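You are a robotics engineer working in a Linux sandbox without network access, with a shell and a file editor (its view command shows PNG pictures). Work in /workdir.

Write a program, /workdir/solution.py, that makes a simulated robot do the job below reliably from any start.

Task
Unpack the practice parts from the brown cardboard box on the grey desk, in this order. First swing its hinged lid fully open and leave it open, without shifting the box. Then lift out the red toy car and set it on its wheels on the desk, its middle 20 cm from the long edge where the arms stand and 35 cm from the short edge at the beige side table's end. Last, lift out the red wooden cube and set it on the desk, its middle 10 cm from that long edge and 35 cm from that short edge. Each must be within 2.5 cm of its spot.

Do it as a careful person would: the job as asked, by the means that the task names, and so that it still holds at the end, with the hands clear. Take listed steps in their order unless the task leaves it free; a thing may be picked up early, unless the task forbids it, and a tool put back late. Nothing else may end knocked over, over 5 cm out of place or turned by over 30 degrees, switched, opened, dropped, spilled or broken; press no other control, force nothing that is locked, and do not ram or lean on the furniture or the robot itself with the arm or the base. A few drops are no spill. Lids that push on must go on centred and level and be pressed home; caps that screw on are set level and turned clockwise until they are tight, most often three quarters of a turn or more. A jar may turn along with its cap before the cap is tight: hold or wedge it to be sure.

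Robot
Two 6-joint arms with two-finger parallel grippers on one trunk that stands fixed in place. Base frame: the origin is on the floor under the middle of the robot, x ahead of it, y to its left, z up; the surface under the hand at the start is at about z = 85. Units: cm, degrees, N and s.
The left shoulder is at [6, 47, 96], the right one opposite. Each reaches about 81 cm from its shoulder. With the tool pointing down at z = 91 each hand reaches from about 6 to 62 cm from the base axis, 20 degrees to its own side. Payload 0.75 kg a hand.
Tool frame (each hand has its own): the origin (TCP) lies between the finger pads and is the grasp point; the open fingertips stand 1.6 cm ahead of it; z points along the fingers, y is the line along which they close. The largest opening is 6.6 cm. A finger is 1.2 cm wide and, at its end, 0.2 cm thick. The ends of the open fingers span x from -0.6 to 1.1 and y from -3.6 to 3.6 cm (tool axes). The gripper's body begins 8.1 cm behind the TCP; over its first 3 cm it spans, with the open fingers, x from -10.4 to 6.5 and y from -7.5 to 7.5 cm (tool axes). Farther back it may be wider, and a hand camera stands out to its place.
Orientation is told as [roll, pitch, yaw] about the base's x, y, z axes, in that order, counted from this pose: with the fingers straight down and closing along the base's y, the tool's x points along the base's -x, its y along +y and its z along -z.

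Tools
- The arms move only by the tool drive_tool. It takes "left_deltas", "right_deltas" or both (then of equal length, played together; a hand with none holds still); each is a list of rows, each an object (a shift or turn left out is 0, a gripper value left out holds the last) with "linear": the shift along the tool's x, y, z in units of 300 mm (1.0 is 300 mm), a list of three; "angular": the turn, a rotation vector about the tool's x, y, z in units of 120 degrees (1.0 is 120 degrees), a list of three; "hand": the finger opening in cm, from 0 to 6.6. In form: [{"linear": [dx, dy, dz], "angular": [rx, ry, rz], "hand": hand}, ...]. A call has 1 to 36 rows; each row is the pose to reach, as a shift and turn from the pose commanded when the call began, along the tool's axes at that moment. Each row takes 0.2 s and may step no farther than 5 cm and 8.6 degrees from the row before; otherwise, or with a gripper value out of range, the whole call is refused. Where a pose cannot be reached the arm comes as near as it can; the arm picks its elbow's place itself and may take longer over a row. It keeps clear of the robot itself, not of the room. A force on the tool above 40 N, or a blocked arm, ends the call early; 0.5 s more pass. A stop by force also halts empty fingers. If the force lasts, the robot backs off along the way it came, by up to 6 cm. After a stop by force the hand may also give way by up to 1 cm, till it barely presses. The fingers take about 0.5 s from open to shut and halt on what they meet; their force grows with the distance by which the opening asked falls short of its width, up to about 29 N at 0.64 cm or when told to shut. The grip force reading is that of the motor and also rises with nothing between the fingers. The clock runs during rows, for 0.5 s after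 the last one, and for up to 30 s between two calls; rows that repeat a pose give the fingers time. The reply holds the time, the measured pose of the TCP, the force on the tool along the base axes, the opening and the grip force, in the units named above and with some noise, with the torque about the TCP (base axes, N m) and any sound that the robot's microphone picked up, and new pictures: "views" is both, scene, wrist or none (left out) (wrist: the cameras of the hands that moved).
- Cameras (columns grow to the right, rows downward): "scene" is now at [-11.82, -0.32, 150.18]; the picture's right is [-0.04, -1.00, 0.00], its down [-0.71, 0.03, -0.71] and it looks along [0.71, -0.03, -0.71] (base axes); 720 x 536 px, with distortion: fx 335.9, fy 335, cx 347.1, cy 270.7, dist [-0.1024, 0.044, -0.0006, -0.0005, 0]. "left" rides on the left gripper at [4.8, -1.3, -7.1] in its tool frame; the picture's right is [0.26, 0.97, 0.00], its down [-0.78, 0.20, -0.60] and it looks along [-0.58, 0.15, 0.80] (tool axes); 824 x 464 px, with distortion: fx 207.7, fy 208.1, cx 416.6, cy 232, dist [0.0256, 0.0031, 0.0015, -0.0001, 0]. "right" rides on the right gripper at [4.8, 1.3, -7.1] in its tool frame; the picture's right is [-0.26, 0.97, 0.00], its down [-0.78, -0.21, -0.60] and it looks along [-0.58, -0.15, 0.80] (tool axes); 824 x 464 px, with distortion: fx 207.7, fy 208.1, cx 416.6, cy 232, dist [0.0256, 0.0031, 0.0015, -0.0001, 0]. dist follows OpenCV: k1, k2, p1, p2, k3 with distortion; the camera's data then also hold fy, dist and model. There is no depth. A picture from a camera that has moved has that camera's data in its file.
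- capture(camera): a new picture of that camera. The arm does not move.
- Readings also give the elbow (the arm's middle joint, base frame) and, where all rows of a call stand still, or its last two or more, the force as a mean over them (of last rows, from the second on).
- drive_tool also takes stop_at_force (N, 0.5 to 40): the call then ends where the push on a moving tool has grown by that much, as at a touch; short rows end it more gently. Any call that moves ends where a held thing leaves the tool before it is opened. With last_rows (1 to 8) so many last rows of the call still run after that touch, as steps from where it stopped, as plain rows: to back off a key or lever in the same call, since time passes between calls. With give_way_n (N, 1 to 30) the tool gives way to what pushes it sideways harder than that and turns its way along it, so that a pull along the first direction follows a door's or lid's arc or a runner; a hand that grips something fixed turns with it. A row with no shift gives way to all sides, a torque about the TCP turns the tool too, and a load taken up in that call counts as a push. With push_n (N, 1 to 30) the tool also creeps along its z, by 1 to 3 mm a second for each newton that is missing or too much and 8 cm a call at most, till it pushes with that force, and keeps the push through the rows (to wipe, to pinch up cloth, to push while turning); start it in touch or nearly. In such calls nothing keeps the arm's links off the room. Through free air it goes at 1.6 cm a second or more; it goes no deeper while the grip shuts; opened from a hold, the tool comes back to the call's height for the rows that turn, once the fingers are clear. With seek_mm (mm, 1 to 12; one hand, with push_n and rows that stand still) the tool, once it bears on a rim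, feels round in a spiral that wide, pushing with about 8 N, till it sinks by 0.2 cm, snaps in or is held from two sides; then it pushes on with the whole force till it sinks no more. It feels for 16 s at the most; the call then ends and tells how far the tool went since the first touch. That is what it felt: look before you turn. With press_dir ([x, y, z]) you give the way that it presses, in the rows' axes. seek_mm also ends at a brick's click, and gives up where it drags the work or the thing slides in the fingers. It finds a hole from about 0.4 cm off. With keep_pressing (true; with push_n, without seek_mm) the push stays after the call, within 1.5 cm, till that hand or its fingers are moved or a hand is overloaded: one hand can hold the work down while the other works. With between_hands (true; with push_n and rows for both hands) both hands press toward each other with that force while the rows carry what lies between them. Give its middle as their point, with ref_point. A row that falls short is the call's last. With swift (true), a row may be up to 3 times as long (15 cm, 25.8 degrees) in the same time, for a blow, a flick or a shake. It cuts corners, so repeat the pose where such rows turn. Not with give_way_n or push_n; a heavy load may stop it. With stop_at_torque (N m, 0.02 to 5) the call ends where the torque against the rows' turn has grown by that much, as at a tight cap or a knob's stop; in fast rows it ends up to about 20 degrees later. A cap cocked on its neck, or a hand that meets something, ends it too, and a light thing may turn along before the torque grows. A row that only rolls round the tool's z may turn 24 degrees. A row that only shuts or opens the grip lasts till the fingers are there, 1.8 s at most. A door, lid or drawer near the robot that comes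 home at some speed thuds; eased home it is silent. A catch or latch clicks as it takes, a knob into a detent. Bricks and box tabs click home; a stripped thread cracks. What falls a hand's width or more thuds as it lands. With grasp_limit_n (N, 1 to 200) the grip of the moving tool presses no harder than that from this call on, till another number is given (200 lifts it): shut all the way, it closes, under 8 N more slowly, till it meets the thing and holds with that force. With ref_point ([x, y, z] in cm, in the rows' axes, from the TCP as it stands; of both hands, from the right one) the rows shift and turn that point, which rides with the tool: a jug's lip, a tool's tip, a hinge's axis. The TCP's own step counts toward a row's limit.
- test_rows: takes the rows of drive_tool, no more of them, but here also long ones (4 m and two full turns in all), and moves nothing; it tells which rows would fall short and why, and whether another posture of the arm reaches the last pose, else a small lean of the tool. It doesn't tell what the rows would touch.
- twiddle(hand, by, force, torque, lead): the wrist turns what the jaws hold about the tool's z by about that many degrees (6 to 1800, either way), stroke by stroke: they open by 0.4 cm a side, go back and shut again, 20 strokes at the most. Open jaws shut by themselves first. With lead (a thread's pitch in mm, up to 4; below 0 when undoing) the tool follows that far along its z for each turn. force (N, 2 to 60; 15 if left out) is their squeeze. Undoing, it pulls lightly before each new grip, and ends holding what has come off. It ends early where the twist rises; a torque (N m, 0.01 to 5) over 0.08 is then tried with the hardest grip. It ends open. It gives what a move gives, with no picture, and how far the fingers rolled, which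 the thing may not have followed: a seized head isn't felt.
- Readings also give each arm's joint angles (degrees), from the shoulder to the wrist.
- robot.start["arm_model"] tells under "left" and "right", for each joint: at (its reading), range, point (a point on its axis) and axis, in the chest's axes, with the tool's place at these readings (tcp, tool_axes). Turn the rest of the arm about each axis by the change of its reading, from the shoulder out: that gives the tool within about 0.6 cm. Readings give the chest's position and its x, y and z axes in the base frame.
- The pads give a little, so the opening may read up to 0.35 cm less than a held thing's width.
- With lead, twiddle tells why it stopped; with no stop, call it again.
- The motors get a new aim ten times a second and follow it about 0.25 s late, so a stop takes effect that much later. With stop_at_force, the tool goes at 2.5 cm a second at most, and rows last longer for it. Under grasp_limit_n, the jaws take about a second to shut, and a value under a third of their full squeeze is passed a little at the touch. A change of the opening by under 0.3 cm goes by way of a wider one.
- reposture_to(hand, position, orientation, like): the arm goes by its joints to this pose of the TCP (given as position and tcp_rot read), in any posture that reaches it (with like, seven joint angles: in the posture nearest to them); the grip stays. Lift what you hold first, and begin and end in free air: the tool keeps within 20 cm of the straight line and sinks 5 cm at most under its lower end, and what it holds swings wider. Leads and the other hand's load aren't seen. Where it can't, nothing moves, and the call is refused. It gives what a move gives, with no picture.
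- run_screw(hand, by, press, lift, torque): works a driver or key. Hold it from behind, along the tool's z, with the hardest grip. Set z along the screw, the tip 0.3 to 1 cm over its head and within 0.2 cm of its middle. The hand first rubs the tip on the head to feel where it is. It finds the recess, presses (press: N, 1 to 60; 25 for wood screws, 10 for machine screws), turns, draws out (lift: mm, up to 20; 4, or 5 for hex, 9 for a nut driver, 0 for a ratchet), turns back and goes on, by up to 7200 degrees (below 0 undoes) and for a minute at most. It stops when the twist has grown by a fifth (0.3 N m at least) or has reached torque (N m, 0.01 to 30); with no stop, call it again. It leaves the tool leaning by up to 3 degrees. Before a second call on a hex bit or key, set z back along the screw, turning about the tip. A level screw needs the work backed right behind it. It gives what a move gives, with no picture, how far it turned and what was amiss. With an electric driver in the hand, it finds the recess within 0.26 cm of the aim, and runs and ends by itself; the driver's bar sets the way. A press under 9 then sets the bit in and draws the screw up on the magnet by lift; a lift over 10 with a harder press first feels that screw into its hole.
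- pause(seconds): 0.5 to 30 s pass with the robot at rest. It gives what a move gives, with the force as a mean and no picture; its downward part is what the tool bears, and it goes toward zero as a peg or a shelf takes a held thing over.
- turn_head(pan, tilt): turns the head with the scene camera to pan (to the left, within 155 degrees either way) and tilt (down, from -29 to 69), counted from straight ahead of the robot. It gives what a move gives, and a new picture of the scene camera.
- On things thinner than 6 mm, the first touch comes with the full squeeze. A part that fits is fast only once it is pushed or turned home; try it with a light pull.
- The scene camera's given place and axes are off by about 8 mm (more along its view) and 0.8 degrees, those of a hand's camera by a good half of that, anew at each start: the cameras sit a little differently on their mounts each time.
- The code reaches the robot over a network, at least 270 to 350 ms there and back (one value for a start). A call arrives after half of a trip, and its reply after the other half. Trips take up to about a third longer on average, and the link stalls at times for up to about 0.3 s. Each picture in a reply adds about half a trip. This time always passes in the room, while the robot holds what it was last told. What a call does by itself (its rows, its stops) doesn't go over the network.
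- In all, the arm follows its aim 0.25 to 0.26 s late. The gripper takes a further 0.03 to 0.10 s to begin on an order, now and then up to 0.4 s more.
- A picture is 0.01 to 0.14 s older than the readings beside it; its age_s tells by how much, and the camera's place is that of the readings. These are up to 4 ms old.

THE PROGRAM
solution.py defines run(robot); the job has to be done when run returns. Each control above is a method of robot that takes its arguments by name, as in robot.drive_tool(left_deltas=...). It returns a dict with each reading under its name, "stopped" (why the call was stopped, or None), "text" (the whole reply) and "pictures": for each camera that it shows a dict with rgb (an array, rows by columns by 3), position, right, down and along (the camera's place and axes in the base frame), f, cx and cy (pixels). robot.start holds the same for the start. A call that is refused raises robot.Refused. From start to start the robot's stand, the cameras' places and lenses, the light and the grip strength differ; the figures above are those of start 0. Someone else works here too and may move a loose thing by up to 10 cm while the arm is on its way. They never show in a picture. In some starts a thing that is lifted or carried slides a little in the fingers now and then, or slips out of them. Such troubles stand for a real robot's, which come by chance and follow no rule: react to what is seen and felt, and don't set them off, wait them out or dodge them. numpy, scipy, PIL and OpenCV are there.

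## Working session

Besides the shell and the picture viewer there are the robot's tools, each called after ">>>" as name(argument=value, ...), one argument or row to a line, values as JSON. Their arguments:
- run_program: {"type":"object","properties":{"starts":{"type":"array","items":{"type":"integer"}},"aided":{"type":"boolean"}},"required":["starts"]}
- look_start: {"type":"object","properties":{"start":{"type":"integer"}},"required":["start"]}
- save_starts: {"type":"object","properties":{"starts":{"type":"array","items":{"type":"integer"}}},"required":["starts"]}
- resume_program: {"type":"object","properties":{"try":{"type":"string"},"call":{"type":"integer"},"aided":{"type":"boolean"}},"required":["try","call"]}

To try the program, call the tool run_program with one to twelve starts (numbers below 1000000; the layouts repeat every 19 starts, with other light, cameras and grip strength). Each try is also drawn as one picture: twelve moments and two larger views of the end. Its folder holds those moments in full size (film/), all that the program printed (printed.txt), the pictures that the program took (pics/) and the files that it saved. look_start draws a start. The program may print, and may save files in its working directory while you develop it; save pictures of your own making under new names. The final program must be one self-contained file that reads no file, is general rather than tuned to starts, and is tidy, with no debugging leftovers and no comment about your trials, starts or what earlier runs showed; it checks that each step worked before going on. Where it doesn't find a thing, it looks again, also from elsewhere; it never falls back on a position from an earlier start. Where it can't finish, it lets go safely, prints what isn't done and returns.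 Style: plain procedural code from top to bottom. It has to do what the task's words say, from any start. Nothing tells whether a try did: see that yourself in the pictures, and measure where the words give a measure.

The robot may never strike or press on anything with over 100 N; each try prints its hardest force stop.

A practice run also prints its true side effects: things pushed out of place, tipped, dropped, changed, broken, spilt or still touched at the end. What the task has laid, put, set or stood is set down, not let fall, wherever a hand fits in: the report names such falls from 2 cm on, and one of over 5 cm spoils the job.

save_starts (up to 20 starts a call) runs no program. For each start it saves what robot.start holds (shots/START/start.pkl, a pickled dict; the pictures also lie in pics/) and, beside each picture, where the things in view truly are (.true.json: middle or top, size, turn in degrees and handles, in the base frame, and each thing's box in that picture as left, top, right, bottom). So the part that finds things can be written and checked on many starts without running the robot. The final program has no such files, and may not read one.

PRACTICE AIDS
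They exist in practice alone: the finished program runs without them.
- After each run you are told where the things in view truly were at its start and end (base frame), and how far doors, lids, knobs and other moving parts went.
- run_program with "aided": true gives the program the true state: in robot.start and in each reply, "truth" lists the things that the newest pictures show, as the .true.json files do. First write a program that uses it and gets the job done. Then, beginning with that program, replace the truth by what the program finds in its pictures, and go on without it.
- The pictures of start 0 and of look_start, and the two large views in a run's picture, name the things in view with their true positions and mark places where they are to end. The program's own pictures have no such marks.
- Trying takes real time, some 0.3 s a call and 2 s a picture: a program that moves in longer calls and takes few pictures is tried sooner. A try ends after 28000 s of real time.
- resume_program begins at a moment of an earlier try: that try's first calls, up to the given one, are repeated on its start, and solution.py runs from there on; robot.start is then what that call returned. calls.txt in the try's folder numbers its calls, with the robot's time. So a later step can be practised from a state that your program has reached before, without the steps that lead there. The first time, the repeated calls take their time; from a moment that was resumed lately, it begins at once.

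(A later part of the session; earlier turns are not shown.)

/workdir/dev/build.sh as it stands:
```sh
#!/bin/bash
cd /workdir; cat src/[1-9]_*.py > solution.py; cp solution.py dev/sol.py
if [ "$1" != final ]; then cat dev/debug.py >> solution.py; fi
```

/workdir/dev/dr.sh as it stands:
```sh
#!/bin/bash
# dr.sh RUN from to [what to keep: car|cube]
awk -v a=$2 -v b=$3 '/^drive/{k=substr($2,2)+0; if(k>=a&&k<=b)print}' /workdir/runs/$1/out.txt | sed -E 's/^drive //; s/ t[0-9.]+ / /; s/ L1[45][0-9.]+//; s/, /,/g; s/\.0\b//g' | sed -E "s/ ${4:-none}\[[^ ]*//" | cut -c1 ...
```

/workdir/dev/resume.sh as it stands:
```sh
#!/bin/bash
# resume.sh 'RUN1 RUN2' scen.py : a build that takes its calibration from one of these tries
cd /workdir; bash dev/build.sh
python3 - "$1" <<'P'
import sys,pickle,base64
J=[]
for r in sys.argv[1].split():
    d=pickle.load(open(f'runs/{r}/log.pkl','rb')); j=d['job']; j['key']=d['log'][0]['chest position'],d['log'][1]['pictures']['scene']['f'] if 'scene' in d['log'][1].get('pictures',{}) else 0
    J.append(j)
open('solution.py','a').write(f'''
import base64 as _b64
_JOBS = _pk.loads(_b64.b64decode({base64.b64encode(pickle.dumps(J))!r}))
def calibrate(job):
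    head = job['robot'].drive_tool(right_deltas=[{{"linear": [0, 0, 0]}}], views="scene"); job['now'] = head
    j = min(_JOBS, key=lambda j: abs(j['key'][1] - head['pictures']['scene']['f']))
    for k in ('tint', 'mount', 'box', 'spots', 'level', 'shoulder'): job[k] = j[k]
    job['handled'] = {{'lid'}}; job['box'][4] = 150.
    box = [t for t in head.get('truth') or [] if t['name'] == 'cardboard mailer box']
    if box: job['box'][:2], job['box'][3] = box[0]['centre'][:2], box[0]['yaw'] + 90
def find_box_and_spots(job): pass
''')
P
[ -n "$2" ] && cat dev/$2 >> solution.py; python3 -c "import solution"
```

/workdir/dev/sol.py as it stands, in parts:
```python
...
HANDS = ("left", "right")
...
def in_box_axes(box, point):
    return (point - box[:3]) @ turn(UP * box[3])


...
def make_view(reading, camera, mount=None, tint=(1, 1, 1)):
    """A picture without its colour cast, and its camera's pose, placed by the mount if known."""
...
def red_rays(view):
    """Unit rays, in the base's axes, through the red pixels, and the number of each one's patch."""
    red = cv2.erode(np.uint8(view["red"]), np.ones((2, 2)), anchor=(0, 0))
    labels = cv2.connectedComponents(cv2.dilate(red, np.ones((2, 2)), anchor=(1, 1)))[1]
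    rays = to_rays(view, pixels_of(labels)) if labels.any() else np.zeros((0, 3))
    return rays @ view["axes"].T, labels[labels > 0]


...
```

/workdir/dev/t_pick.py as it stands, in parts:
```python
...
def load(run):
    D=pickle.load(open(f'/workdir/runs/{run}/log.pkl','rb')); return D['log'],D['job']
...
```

```bash
cd /workdir && python3 dev/ev.py 044_start16 2>&1 | cut -c1-190 | sed -E 's/ cube\[[^]]*\][^|]*\|/ |/; s/ cube\[3[^ ]*//' | tail -n +7 | head -60; python3 dev/ev.py 044_start15 044_start1 2>&1 | grep -E "==|BOX|DROP" ; grep -E "^drive" runs/044_start1/out.txt | grep -oE "#[0-9]+|L1[0-9.]+" | paste -sd' ' | grep -oE "#[0-9]+ L14[0-9.]+" | head -5
```

```text
#22 see car[-0.01 -6.33 1.78] yaw-90 up1.0 | car[36.3,8.8,87.0]/-91/0
  #22 plan 'right' c (3.4) o (4.04) ([36.6,7.5,87.2]),([-0.,0.5,-0.87]),([-1.,-0.,0.])
#31 see car[ 1.23 -4.77 1.78] yaw-103 up1.0 | car[37.5,10.0,87.0]/-99/0
  #31 plan 'right' c (3.46) o (4.04) ([39.,9.7,87.7]),([0.13,0.56,-0.82]),([-0.97,0.22,0.])
#32 see car[ 1.31 -4.92 1.78] yaw-99 up1.0 | car[37.5,10.0,87.0]/-99/0
  #32 plan 'right' c (8.55) o (4.04) ([38.1,8.5,87.]),([0.09,0.57,-0.82]),([-0.99,0.15,0.])
DROPPED
#51 see car[ 0.93 -27.93  1.38] yaw-174 up1.0 | car[37.0,-12.9,86.6]/-174/0
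  #51 plan 'right' c (0.4) o (5.34) ([38.8,-12.8,87.1]),([0.09,0.01,-1.]),([-0.11,0.99,0.])
#52 see car[ 1.04 -27.69  1.37] yaw-174 up1.0 | car[37.0,-12.9,86.6]/-174/0
  #52 plan 'right' c (0.39) o (5.34) ([37.4,-13.8,86.6]),([0.09,0.01,-1.]),([-0.1,0.99,0.])
#56 see | car[59.0,-10.4,86.6]/-174/0
#57 see | car[59.0,-10.4,86.6]/-174/0
#59 see  | car[59.0,-10.4,86.6]/-174/0
#61 see car[0.53 5.25 1.78] yaw106 up1.0 | car[59.0,-10.4,86.6]/-174/0
  #62 plan 'left' c (5.49) o (4.54) ([38.5,20.4,87.7]),([0.13,-0.48,-0.87]),([0.97,0.25,0.])
#63 see | car[59.0,-10.4,86.6]/-174/0
#65 see | car[59.0,-10.4,86.6]/-174/0
#66 see | car[59.0,-10.4,86.6]/-174/0
#68 see  | car[59.0,-10.4,86.6]/-174/0
#70 see | car[59.0,-10.4,86.6]/-174/0
#72 see | car[59.0,-10.4,86.6]/-174/0
#73 see | car[59.0,-10.4,86.6]/-174/0
#75 see  | car[59.0,-10.4,86.6]/-174/0
#77 see car[0.42 5.2 1.78] yaw104 up1.0 | car[59.0,-10.4,86.6]/-174/0
  #78 plan 'left' c (5.66) o (4.54) ([38.4,20.4,87.7]),([0.13,-0.56,-0.82]),([0.97,0.23,0.])
#79 see | car[59.0,-10.4,86.6]/-174/0
#81 see | car[59.0,-10.4,86.6]/-174/0
#82 see | car[59.0,-10.4,86.6]/-174/0
#84 see  | car[59.0,-10.4,86.6]/-174/0
#86 see car[0.1 4.89 1.78] yaw101 up1.0 | car[59.0,-10.4,86.6]/-174/0
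  #87 plan 'left' c (5.87) o (4.54) ([38.2,19.6,87.7]),([0.1,-0.56,-0.82]),([0.98,0.18,0.])
#88 see | car[59.0,-10.4,86.6]/-174/0
#90 see | car[59.0,-10.4,86.6]/-174/0
#91 see | car[59.0,-10.4,86.6]/-174/0
#93 see  | car[59.0,-10.4,86.6]/-174/0
#95 see car[0.38 5.17 1.78] yaw104 up1.0 | car[59.0,-10.4,86.6]/-174/0
  #96 plan 'left' c (5.59) o (4.54) ([38.4,20.4,87.7]),([0.13,-0.56,-0.82]),([0.98,0.22,0.])
#97 see | car[59.0,-10.4,86.6]/-174/0
#99 see | car[59.0,-10.4,86.6]/-174/0
#100 see | car[59.0,-10.4,86.6]/-174/0
#102 see  | car[59.0,-10.4,86.6]/-174/0
#104 see | car[59.0,-10.4,86.6]/-174/0
#106 see | car[59.0,-10.4,86.6]/-174/0
#107 see | car[59.0,-10.4,86.6]/-174/0
#109 see  | car[59.0,-10.4,86.6]/-174/0
#111 see | car[59.0,-10.4,86.6]/-174/0
#113 see | car[59.0,-10.4,86.6]/-174/0
#114 see | car[59.0,-10.4,86.6]/-174/0
#116 see  | car[59.0,-10.4,86.6]/-174/0
#118 see | car[59.0,-10.4,86.6]/-174/0
#120 see | car[59.0,-10.4,86.6]/-174/0
#121 see | car[59.0,-10.4,86.6]/-174/0
#123 see  | car[59.0,-10.4,86.6]/-174/0
#125 see car[0.48 5.44 1.78] yaw104 up1.0 | car[59.0,-10.4,86.6]/-174/0
  #126 plan 'left' c (5.33) o (4.54) ([38.5,20.6,87.7]),([0.11,-0.49,-0.87]),([0.97,0.22,0.])
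#127 see | car[59.0,-10.4,86.6]/-174/0
#129 see | car[59.0,-10.4,86.6]/-174/0
#130 see car[ 17.22 -23.38  1.38] yaw90 up1.0 | car[59.0,-10.4,86.6]/-174/0
  #131 plan 'right' c (1.2) o (5.34) ([54.9,-9.2,86.8]),([0.01,0.64,-0.77]),([1.,-0.01,0.])
== 044_start15
  #11 BOX [ 35.9  14.9 -90. ] l n3 [30.99, 13.95, 92.6]  w6.6
  #43 BOX [ 36.2  15.9 -90. ] l n9 [33.72, -1.0, 89.37]  w2.81
DROPPED
  #44 BOX [ 36.2  16.3 -90. ] l n25 [28.34, 39.88, 107.56]  w4.3
DROPPED
  #82 BOX [ 35.8  16.5 -90. ] l n13 [28.15, 39.73, 107.16]  w5.38
== 044_start1
  #10 BOX [ 35.9  10.  -90. ] l n4 [31.07, 11.29, 90.01]  w6.6
  #18 BOX [ 36.4   9.9 -90. ] l n3 [51.0, 9.54, 95.94]  w6.6
DROPPED
#11 L14.4
#31 L146.2
#32 L146.2
#33 L146.2
#34 L146.2
```

View /workdir/runs/044_start16/film.png

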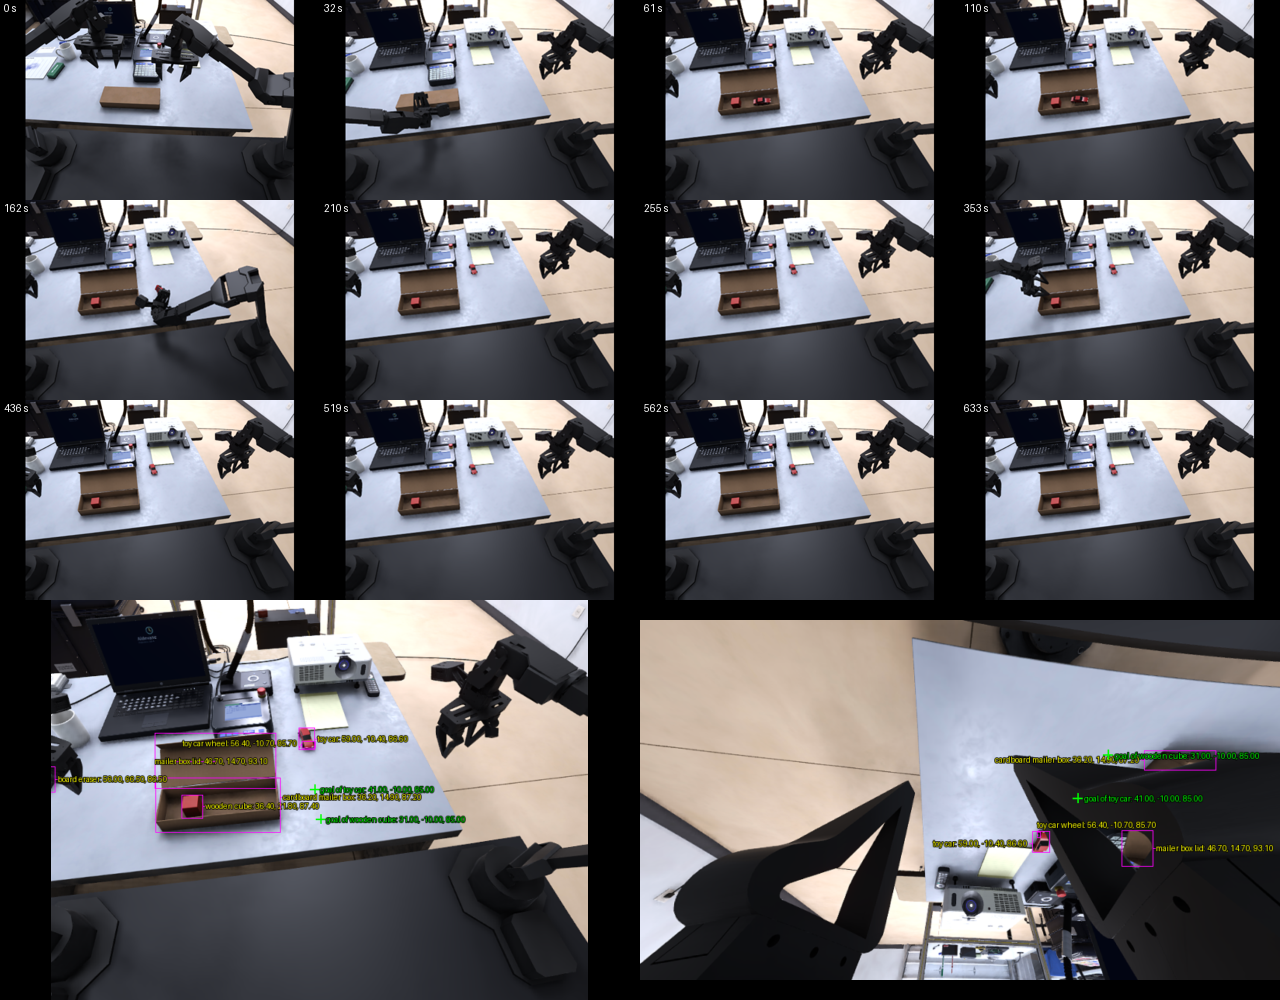

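```bash
cd /workdir && cat src/3_things.py; bash dev/dr.sh 044_start16 51 56 cube; cat runs/044_start16/printed.txt | head -4; ls runs/044_start16/pics | grep scene | tr '\n' ' '
```

```text
def red_rays(view):
    """Unit rays, in the base's axes, through the red pixels, and the number of each one's patch."""
    red = cv2.erode(np.uint8(view["red"]), np.ones((2, 2)), anchor=(0, 0))
    labels = cv2.connectedComponents(cv2.dilate(red, np.ones((2, 2)), anchor=(1, 1)))[1]
    rays = to_rays(view, pixels_of(labels)) if labels.any() else np.zeros((0, 3))
    return rays @ view["axes"].T, labels[labels > 0]


def colour_check(view, name, pose, blocks):
    """How many pixels a thing so posed would make red, how many of them are not, and how many
    of those that it would make dark are red."""
    middle, axes = pose
    corners = to_pixels(view, to_camera(view, middle + (SIGNS * HALF[name]) @ axes.T))
    corners = corners.clip(0, view["red"].shape[::-1])
    pixels = corners.min(0) + GRID * np.ptp(corners, axis=0)
    rays = to_rays(view, pixels) @ view["axes"].T
    red, dark = (hit_depth(view["place"], rays, [(middle + axes @ at, axes, np.array(half))
                                                 for at, half in parts[name]])
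                 for parts in (RED, DARK))
    shown = np.minimum(red, dark) < hit_depth(view["place"], rays, blocks)
    paint, area = sample(view["paint"], pixels), np.prod(np.ptp(corners, axis=0)) / len(GRID)
    return {"due": area * np.sum(shown & (red < dark)),
            "lack": area * np.sum(1 - paint[shown & (red < dark)]),
            "clash": area * np.sum(paint[shown & (dark < red)])}


def fit_thing(view, reds, labels, name, guess, height_spread, blocks, margins):
    """Fit a thing near a guessed pose to the red outline, minding what the blocks hide.

    Each round takes the red patches that lie within a margin, in cm, of the last outline.
    Returns the pose, the outline's misfit in cm, which red rays it covers and its colour check;
    None if nothing red is there.
    """
    place, shape, x = view["place"], frame_points(RED[name], 0.5), np.zeros(5)
    if name == "car" and unit(place - guess[0]) @ guess[1][:, 2] < 0.2:
        shape = shape[shape[:, 2] < 1]  # the roof is red only from above
    spread = [5, 5, height_spread, 60, 12 if abs(guess[1][2, 0]) > 0.2 else 0.01]

    def pose(y):
        axes = turn(UP * y[3]) @ guess[1] @ turn([0, y[4], 0])
        return guess[0] + y[:3] + UP * (rest_height(name, axes) - rest_height(name, guess[1])), axes

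    def points(y):
        middle, axes = pose(y)
        return middle + shape @ axes.T

    for margin in margins:
        sight = guess[0] + x[:3] - place
        side = unit(np.cross(sight, view["axes"][:, 1]))
        frame = np.column_stack([side, np.cross(unit(sight), side), unit(sight)])
        pixel = np.linalg.norm(sight) / view["lens"][0, 0]

        def extents(rays):
            local = rays @ frame
            return np.linalg.norm(sight) * local[:, :2] / local[:, 2:].clip(0.05) @ WAYS.T

        model, red = extents(points(x) - place), extents(reds)
        beyond = np.max(red - model.max(0), axis=1)
        whole, near, inside = (np.bincount(labels, beyond < limit) for limit in (np.inf, margin, 0))
        covered = (beyond < margin) & ((near > 0.8 * whole) | (inside > 0.2 * inside.sum()))[labels]
        hidden = rays_hit(place, points(x) - place, blocks, 1.0)
        hidden |= ~in_picture(view, to_pixels(view, to_camera(view, points(x))))
        if covered.sum() < 20 or hidden.all():
            return None
        seen = red[covered].max(0) + RED_BLEED * pixel
        weights = np.where(hidden[model.argmax(0)], 0.5, 1.0)

        def misses(y):
            return weights * (extents(points(y)[~hidden] - place).max(0) - seen)

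        def errors(y):
            miss = misses(y) / 0.3
            return np.r_[miss / (1 + miss ** 2) ** 0.25, y / spread]

        x = least_squares(errors, x, x_scale=[1, 1, 1, 10, 10], max_nfev=12).x
    return {"pose": pose(x), "misfit": np.sqrt(np.mean(misses(x) ** 2)), "pixel": pixel,
            "covered": np.all(red < extents(points(x) - place).max(0) + 0.4, axis=1),
            **colour_check(view, name, pose(x), blocks)}


def is_good(fit):
    """Whether a fit's outline and colours agree with the picture, as far as its sharpness tells."""
    return bool(fit) and max(fit["misfit"], fit["lack"] / max(fit["due"], 1)) < 0.35 + fit["pixel"]


def worth(fits):
    """How well these fits together explain the red in a picture; a toppled thing counts less."""
    found = [fit for fit in fits if fit]
    if len(found) == 2 and np.linalg.norm(found[0]["pose"][0] - found[1]["pose"][0]) < 3:
        return -np.inf
    faults = [fit["lack"] + 2 * fit["clash"]
              + (fit["misfit"] / 2 + 0.03 * (tilt_of(fit["pose"][1]) > 5)) * fit["covered"].sum()
              for fit in found]
    return np.any([fit["covered"] for fit in found], axis=0).sum() - sum(faults)


def find_things(view, box):
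    """The poses of the car and the cube that together best explain the red on the desk."""
    reds, labels = red_rays(view)
    ground = view["place"] + reds * ((box[2] + 2 - view["place"][2]) / reds[:, 2:].clip(max=-0.01))
    within = np.all(np.abs(in_box_axes(box, ground)[:, :2] - [-3, -15]) < [22, 45], axis=1)
    reds, labels, ground = reds[within], labels[within], ground[within]
    blocks = box_blocks(box)[1:] + view["fingers"]

    def fits_near(name, middle, turns, schedules):
        guesses = [(np.r_[middle[:2], floor_under(box, middle) + rest_height(name, axes)], axes)
                   for axes in turns]
        fits = [fit_thing(view, reds, labels, name, guess, 0.05, blocks, margins)
                for guess in guesses for margins in schedules]
        return [fit for fit in fits if fit]

    cars, cubes, unused = [], [], np.ones(len(reds), bool)
    for _ in range(8):
        if unused.sum() < 12:
            break
        some = ground[unused][::1 + unused.sum() // 300]
        seed = some[np.argmax((np.linalg.norm(some[:, None] - some, axis=2) < 2).sum(1))]
        near = np.linalg.norm(ground - seed, axis=1) < 4.0
        unused &= ~near
        turns = [turn(UP * yaw) for yaw in range(0, 360, 45)]
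        cubes += fits_near("cube", ground[near].mean(0), turns[:2], (WIDE, NARROW))
        upright = fits_near("car", ground[near].mean(0), turns, (WIDE, NARROW))
        if upright:
            middle, axes = max(upright, key=lambda fit: worth([fit]))["pose"]
            spine = middle + np.outer(np.linspace(-1, 1, 9), axes[:, 0]) * HALF["car"][0]
            lies = TOPPLED + PROPPED * int(distance_to(spine, blocks[:4]) < 1.5)
            turns = [axes @ turn(UP * yaw) @ turn(lie) for yaw in (0, 180) for lie in lies]
            cars += upright + fits_near("car", middle, turns, [WIDE])
    choices = [[None, *filter(is_good, fits)] for fits in (cars, cubes)]
    best = max(itertools.product(*choices), key=worth)
    return {name: fit["pose"] for name, fit in zip(("car", "cube"), best) if fit}


#51 r n1 [27.9,-38.24,106.88] [0.9,0.5,22] F[-0.2,0.6,-7.1] w6  car[37,-12.9,86.6]/-174/0 B[36.2,14.9]/-91
#52 r n13 [38.5,-13.03,97.68] [-0.2,-5.3,6.1] F[-10.5,-13.7,-3.7] w6.6  car[37,-12.9,86.6]/-174/0 B[36.2,14.9]/-91
#53 r n4 [37.32,-13.59,93.7] [-1.6,-3.4,6.8] F[2.2,1.8,6] w5.3  car[37,-12.9,86.6]/-174/0 B[36.2,14.9]/-91
#54 r n4 [37.17,-13.79,90.73] [-2,-2.4,6.7] F[-4.3,-4.1,2.1] w5.3  car[58.9,-10.5,86.6]/-174/0 B[36.2,14.9]/-91
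#55 r n15 [28.46,-37.8,107.43] [0.3,0.6,22.1] F[9.5,4.5,3.9] w5.3  car[59,-10.4,86.6]/-174/0 B[36.2,14.9]/-91
#56 r n1 [28.39,-37.9,107.39] [0.4,0.7,22] F[10.1,5.4,3.6] w5.3  car[59,-10.4,86.6]/-174/0 B[36.2,14.9]/-91
scenario 1 [('car', (1, -27), None, 72, 3)]
Once more: the right arm was stopped: stopped in row 8 (right hand): the held thing left the tool; the commanded pose is now the measured one
Once more: the car is not where it was
Once more: the car is not where it was
000_scene.json 000_scene.png 001_scene.json 001_scene.png 003_scene.json 003_scene.png 031_scene.json 031_scene.png 047_scene.json 047_scene.png 075_scene.json 075_scene.png 082_scene.json 082_scene.png 094_scene.json 094_scene.png 102_scene.json 102_scene.png 113_scene.json 113_scene.png 124_scene.json 124_scene.png 135_scene.json 135_scene.png 143_scene.json 143_scene.png 151_scene.json 151_scene.png 159_scene.json 159_scene.png 169_scene.json 169_scene.png 174_scene.json 174_scene.png 184_scene.json 184_scene.png 
```

```bash
cd /workdir && sed -i 's/\[:, :2\] - \[-3, -15\]) < \[22, 45\]/[:, :2] - [4, -15]) < [29, 45]/' src/3_things.py && bash dev/build.sh && cat > dev/t_wide.py <<'P'
import pickle,sys,glob,re
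import sol
from sol import *
from multiprocessing import Pool
def one(d):
    D=pickle.load(open(d+'/log.pkl','rb')); j=D['job']; out=[]
    for k,n in enumerate(D['log']):
        if 'scene' in (n.get('pictures') or {}):
            v=make_view(n,'scene',None,j['tint']['scene']); box=j['box']
            reds,labels=red_rays(v)
            g=v["place"] + reds * ((box[2] + 2 - v["place"][2]) / reds[:, 2:].clip(max=-0.01))
            b=in_box_axes(box,g); m=(b[:,0]>19)&(b[:,0]<33)&(abs(b[:,1]+15)<45)
            out.append(int(m.sum()))
    hands=[]
    for k,n in enumerate(D['log'][21:]):
        for c in HANDS:
            if c in (n.get('pictures') or {}):
                v=make_view(n,c,j['mount'][c],j['tint'][c]); box=np.r_[j['box'][:2],85,j['box'][3:]]
                reds,labels=red_rays(v)
                g=v["place"] + reds * ((box[2] + 2 - v["place"][2]) / reds[:, 2:].clip(max=-0.01))
                b=in_box_axes(box,g); hands.append(int(((b[:,0]>19)&(b[:,0]<33)&(abs(b[:,1]+15)<45)).sum()))
    return f"{d[-12:]} {max(out)} {max(hands)}"
if __name__=='__main__':
    print(*Pool(2).map(one,sorted(glob.glob('/workdir/runs/04[1-4]*'))),sep=' | ')
P
cd dev && python3 t_wide.py; cd ..; bash dev/resume.sh "044_start16"; sed -n 54,58p runs/044_start16/calls.txt; grep -E "^drive #5[56] " runs/044_start16/out.txt | cut -c1-40; grep -n " 19[0-9]\.\| 20[0-9]\." runs/044_start16/calls.txt
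```

```text
/041_start11 0 0 | /041_start17 0 0 | s/041_start3 0 0 | s/041_start4 0 0 | s/041_start5 0 0 | s/041_start9 0 0 | s/042_start0 0 0 | /042_start23 0 0 | s/042_start6 0 0 | s/042_start7 0 0 | s/042_start8 0 0 | s/042_start9 0 0 | s/043_start1 0 73 | /043_start12 0 0 | /043_start13 0 0 | /043_start14 0 0 | s/043_start2 0 0 | s/043_start3 0 0 | s/044_start1 0 0 | /044_start10 0 0 | /044_start15 0 0 | /044_start16 269 1245 | s/044_start2 0 0 | s/044_start6 0 0
54 165.6 s pause
55 170.7 s drive_tool
56 171.8 s drive_tool
57 181.4 s drive_tool
58 187.6 s drive_tool
drive #55 t194.0 r n15 [28.46, -37.8, 10
drive #56 t195.1 r n1 [28.39, -37.9, 107
60:60 194.0 s drive_tool
61:61 195.1 s drive_tool
62:62 202.1 s drive_tool
63:63 209.9 s drive_tool
```

```bash
cd /workdir && ls && ls src dev && cat dev/build.sh && cat dev/resume.sh && wc -l src/* solution.py
```

```text
dev
pics
runs
shots
solution.py
src
start0
dev:
1_head_v1.py
1_head_v2.py
5_lid_v1.py
5_lid_v2.py
boxshift.py
build.sh
carry.py
debug.py
dr.sh
ev.py
fingerfit.py
fingerfit2.py
ident.py
ident2.py
land.py
lg.sh
lib0.py
lidlog.py
ll.sh
mont.py
ortho.py
resume.sh
scen.sh
scenA.py
scenB.py
scenB.sh
scenD.py
scenD2.py
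scenF.py
scenF2.py
scenL.py
shape.py
shifts.py
slips.py
sol.py
solution_v1.py
solution_v1_dbg.py
solution_v2.py
src_v1b
t_bleed.py
t_box.py
t_box2.py
t_box3.py
t_car.py
t_col.py
t_desk.py
t_find.py
t_find2.py
t_fits.py
t_lid.py
t_mount.py
t_open.py
t_pick.py
t_plan.py
t_plan2.py
t_plan3.py
t_plan4.py
t_plan5.py
t_sc.py
t_shape.py
t_shape2.py
t_shape3.py
t_sum.py
t_things.py
t_wide.py
touch.py
truthpose.py

src:
1_head.py
2_see.py
3_things.py
4_move.py
5_lid.py
6_plan.py
7_carry.py
8_run.py
#!/bin/bash
cd /workdir; cat src/[1-9]_*.py > solution.py; cp solution.py dev/sol.py
if [ "$1" != final ]; then cat dev/debug.py >> solution.py; fi
#!/bin/bash
# resume.sh 'RUN1 RUN2' scen.py : a build that takes its calibration from one of these tries
cd /workdir; bash dev/build.sh
python3 - "$1" <<'P'
import sys,pickle,base64
J=[]
for r in sys.argv[1].split():
    d=pickle.load(open(f'runs/{r}/log.pkl','rb')); j=d['job']; j['key']=d['log'][0]['chest position'],d['log'][1]['pictures']['scene']['f'] if 'scene' in d['log'][1].get('pictures',{}) else 0
    J.append(j)
open('solution.py','a').write(f'''
import base64 as _b64
_JOBS = _pk.loads(_b64.b64decode({base64.b64encode(pickle.dumps(J))!r}))
def calibrate(job):
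    head = job['robot'].drive_tool(right_deltas=[{{"linear": [0, 0, 0]}}], views="scene"); job['now'] = head
    j = min(_JOBS, key=lambda j: abs(j['key'][1] - head['pictures']['scene']['f']))
    for k in ('tint', 'mount', 'box', 'spots', 'level', 'shoulder'): job[k] = j[k]
    job['handled'] = {{'lid'}}; job['box'][4] = 150.
    box = [t for t in head.get('truth') or [] if t['name'] == 'cardboard mailer box']
    if box: job['box'][:2], job['box'][3] = box[0]['centre'][:2], box[0]['yaw'] + 90
def find_box_and_spots(job): pass
''')
P
[ -n "$2" ] && cat dev/$2 >> solution.py; python3 -c "import solution"
   239 src/1_head.py
   277 src/2_see.py
   133 src/3_things.py
   197 src/4_move.py
   121 src/5_lid.py
   169 src/6_plan.py
   170 src/7_carry.py
    66 src/8_run.py
  1434 solution.py
  2806 total
```

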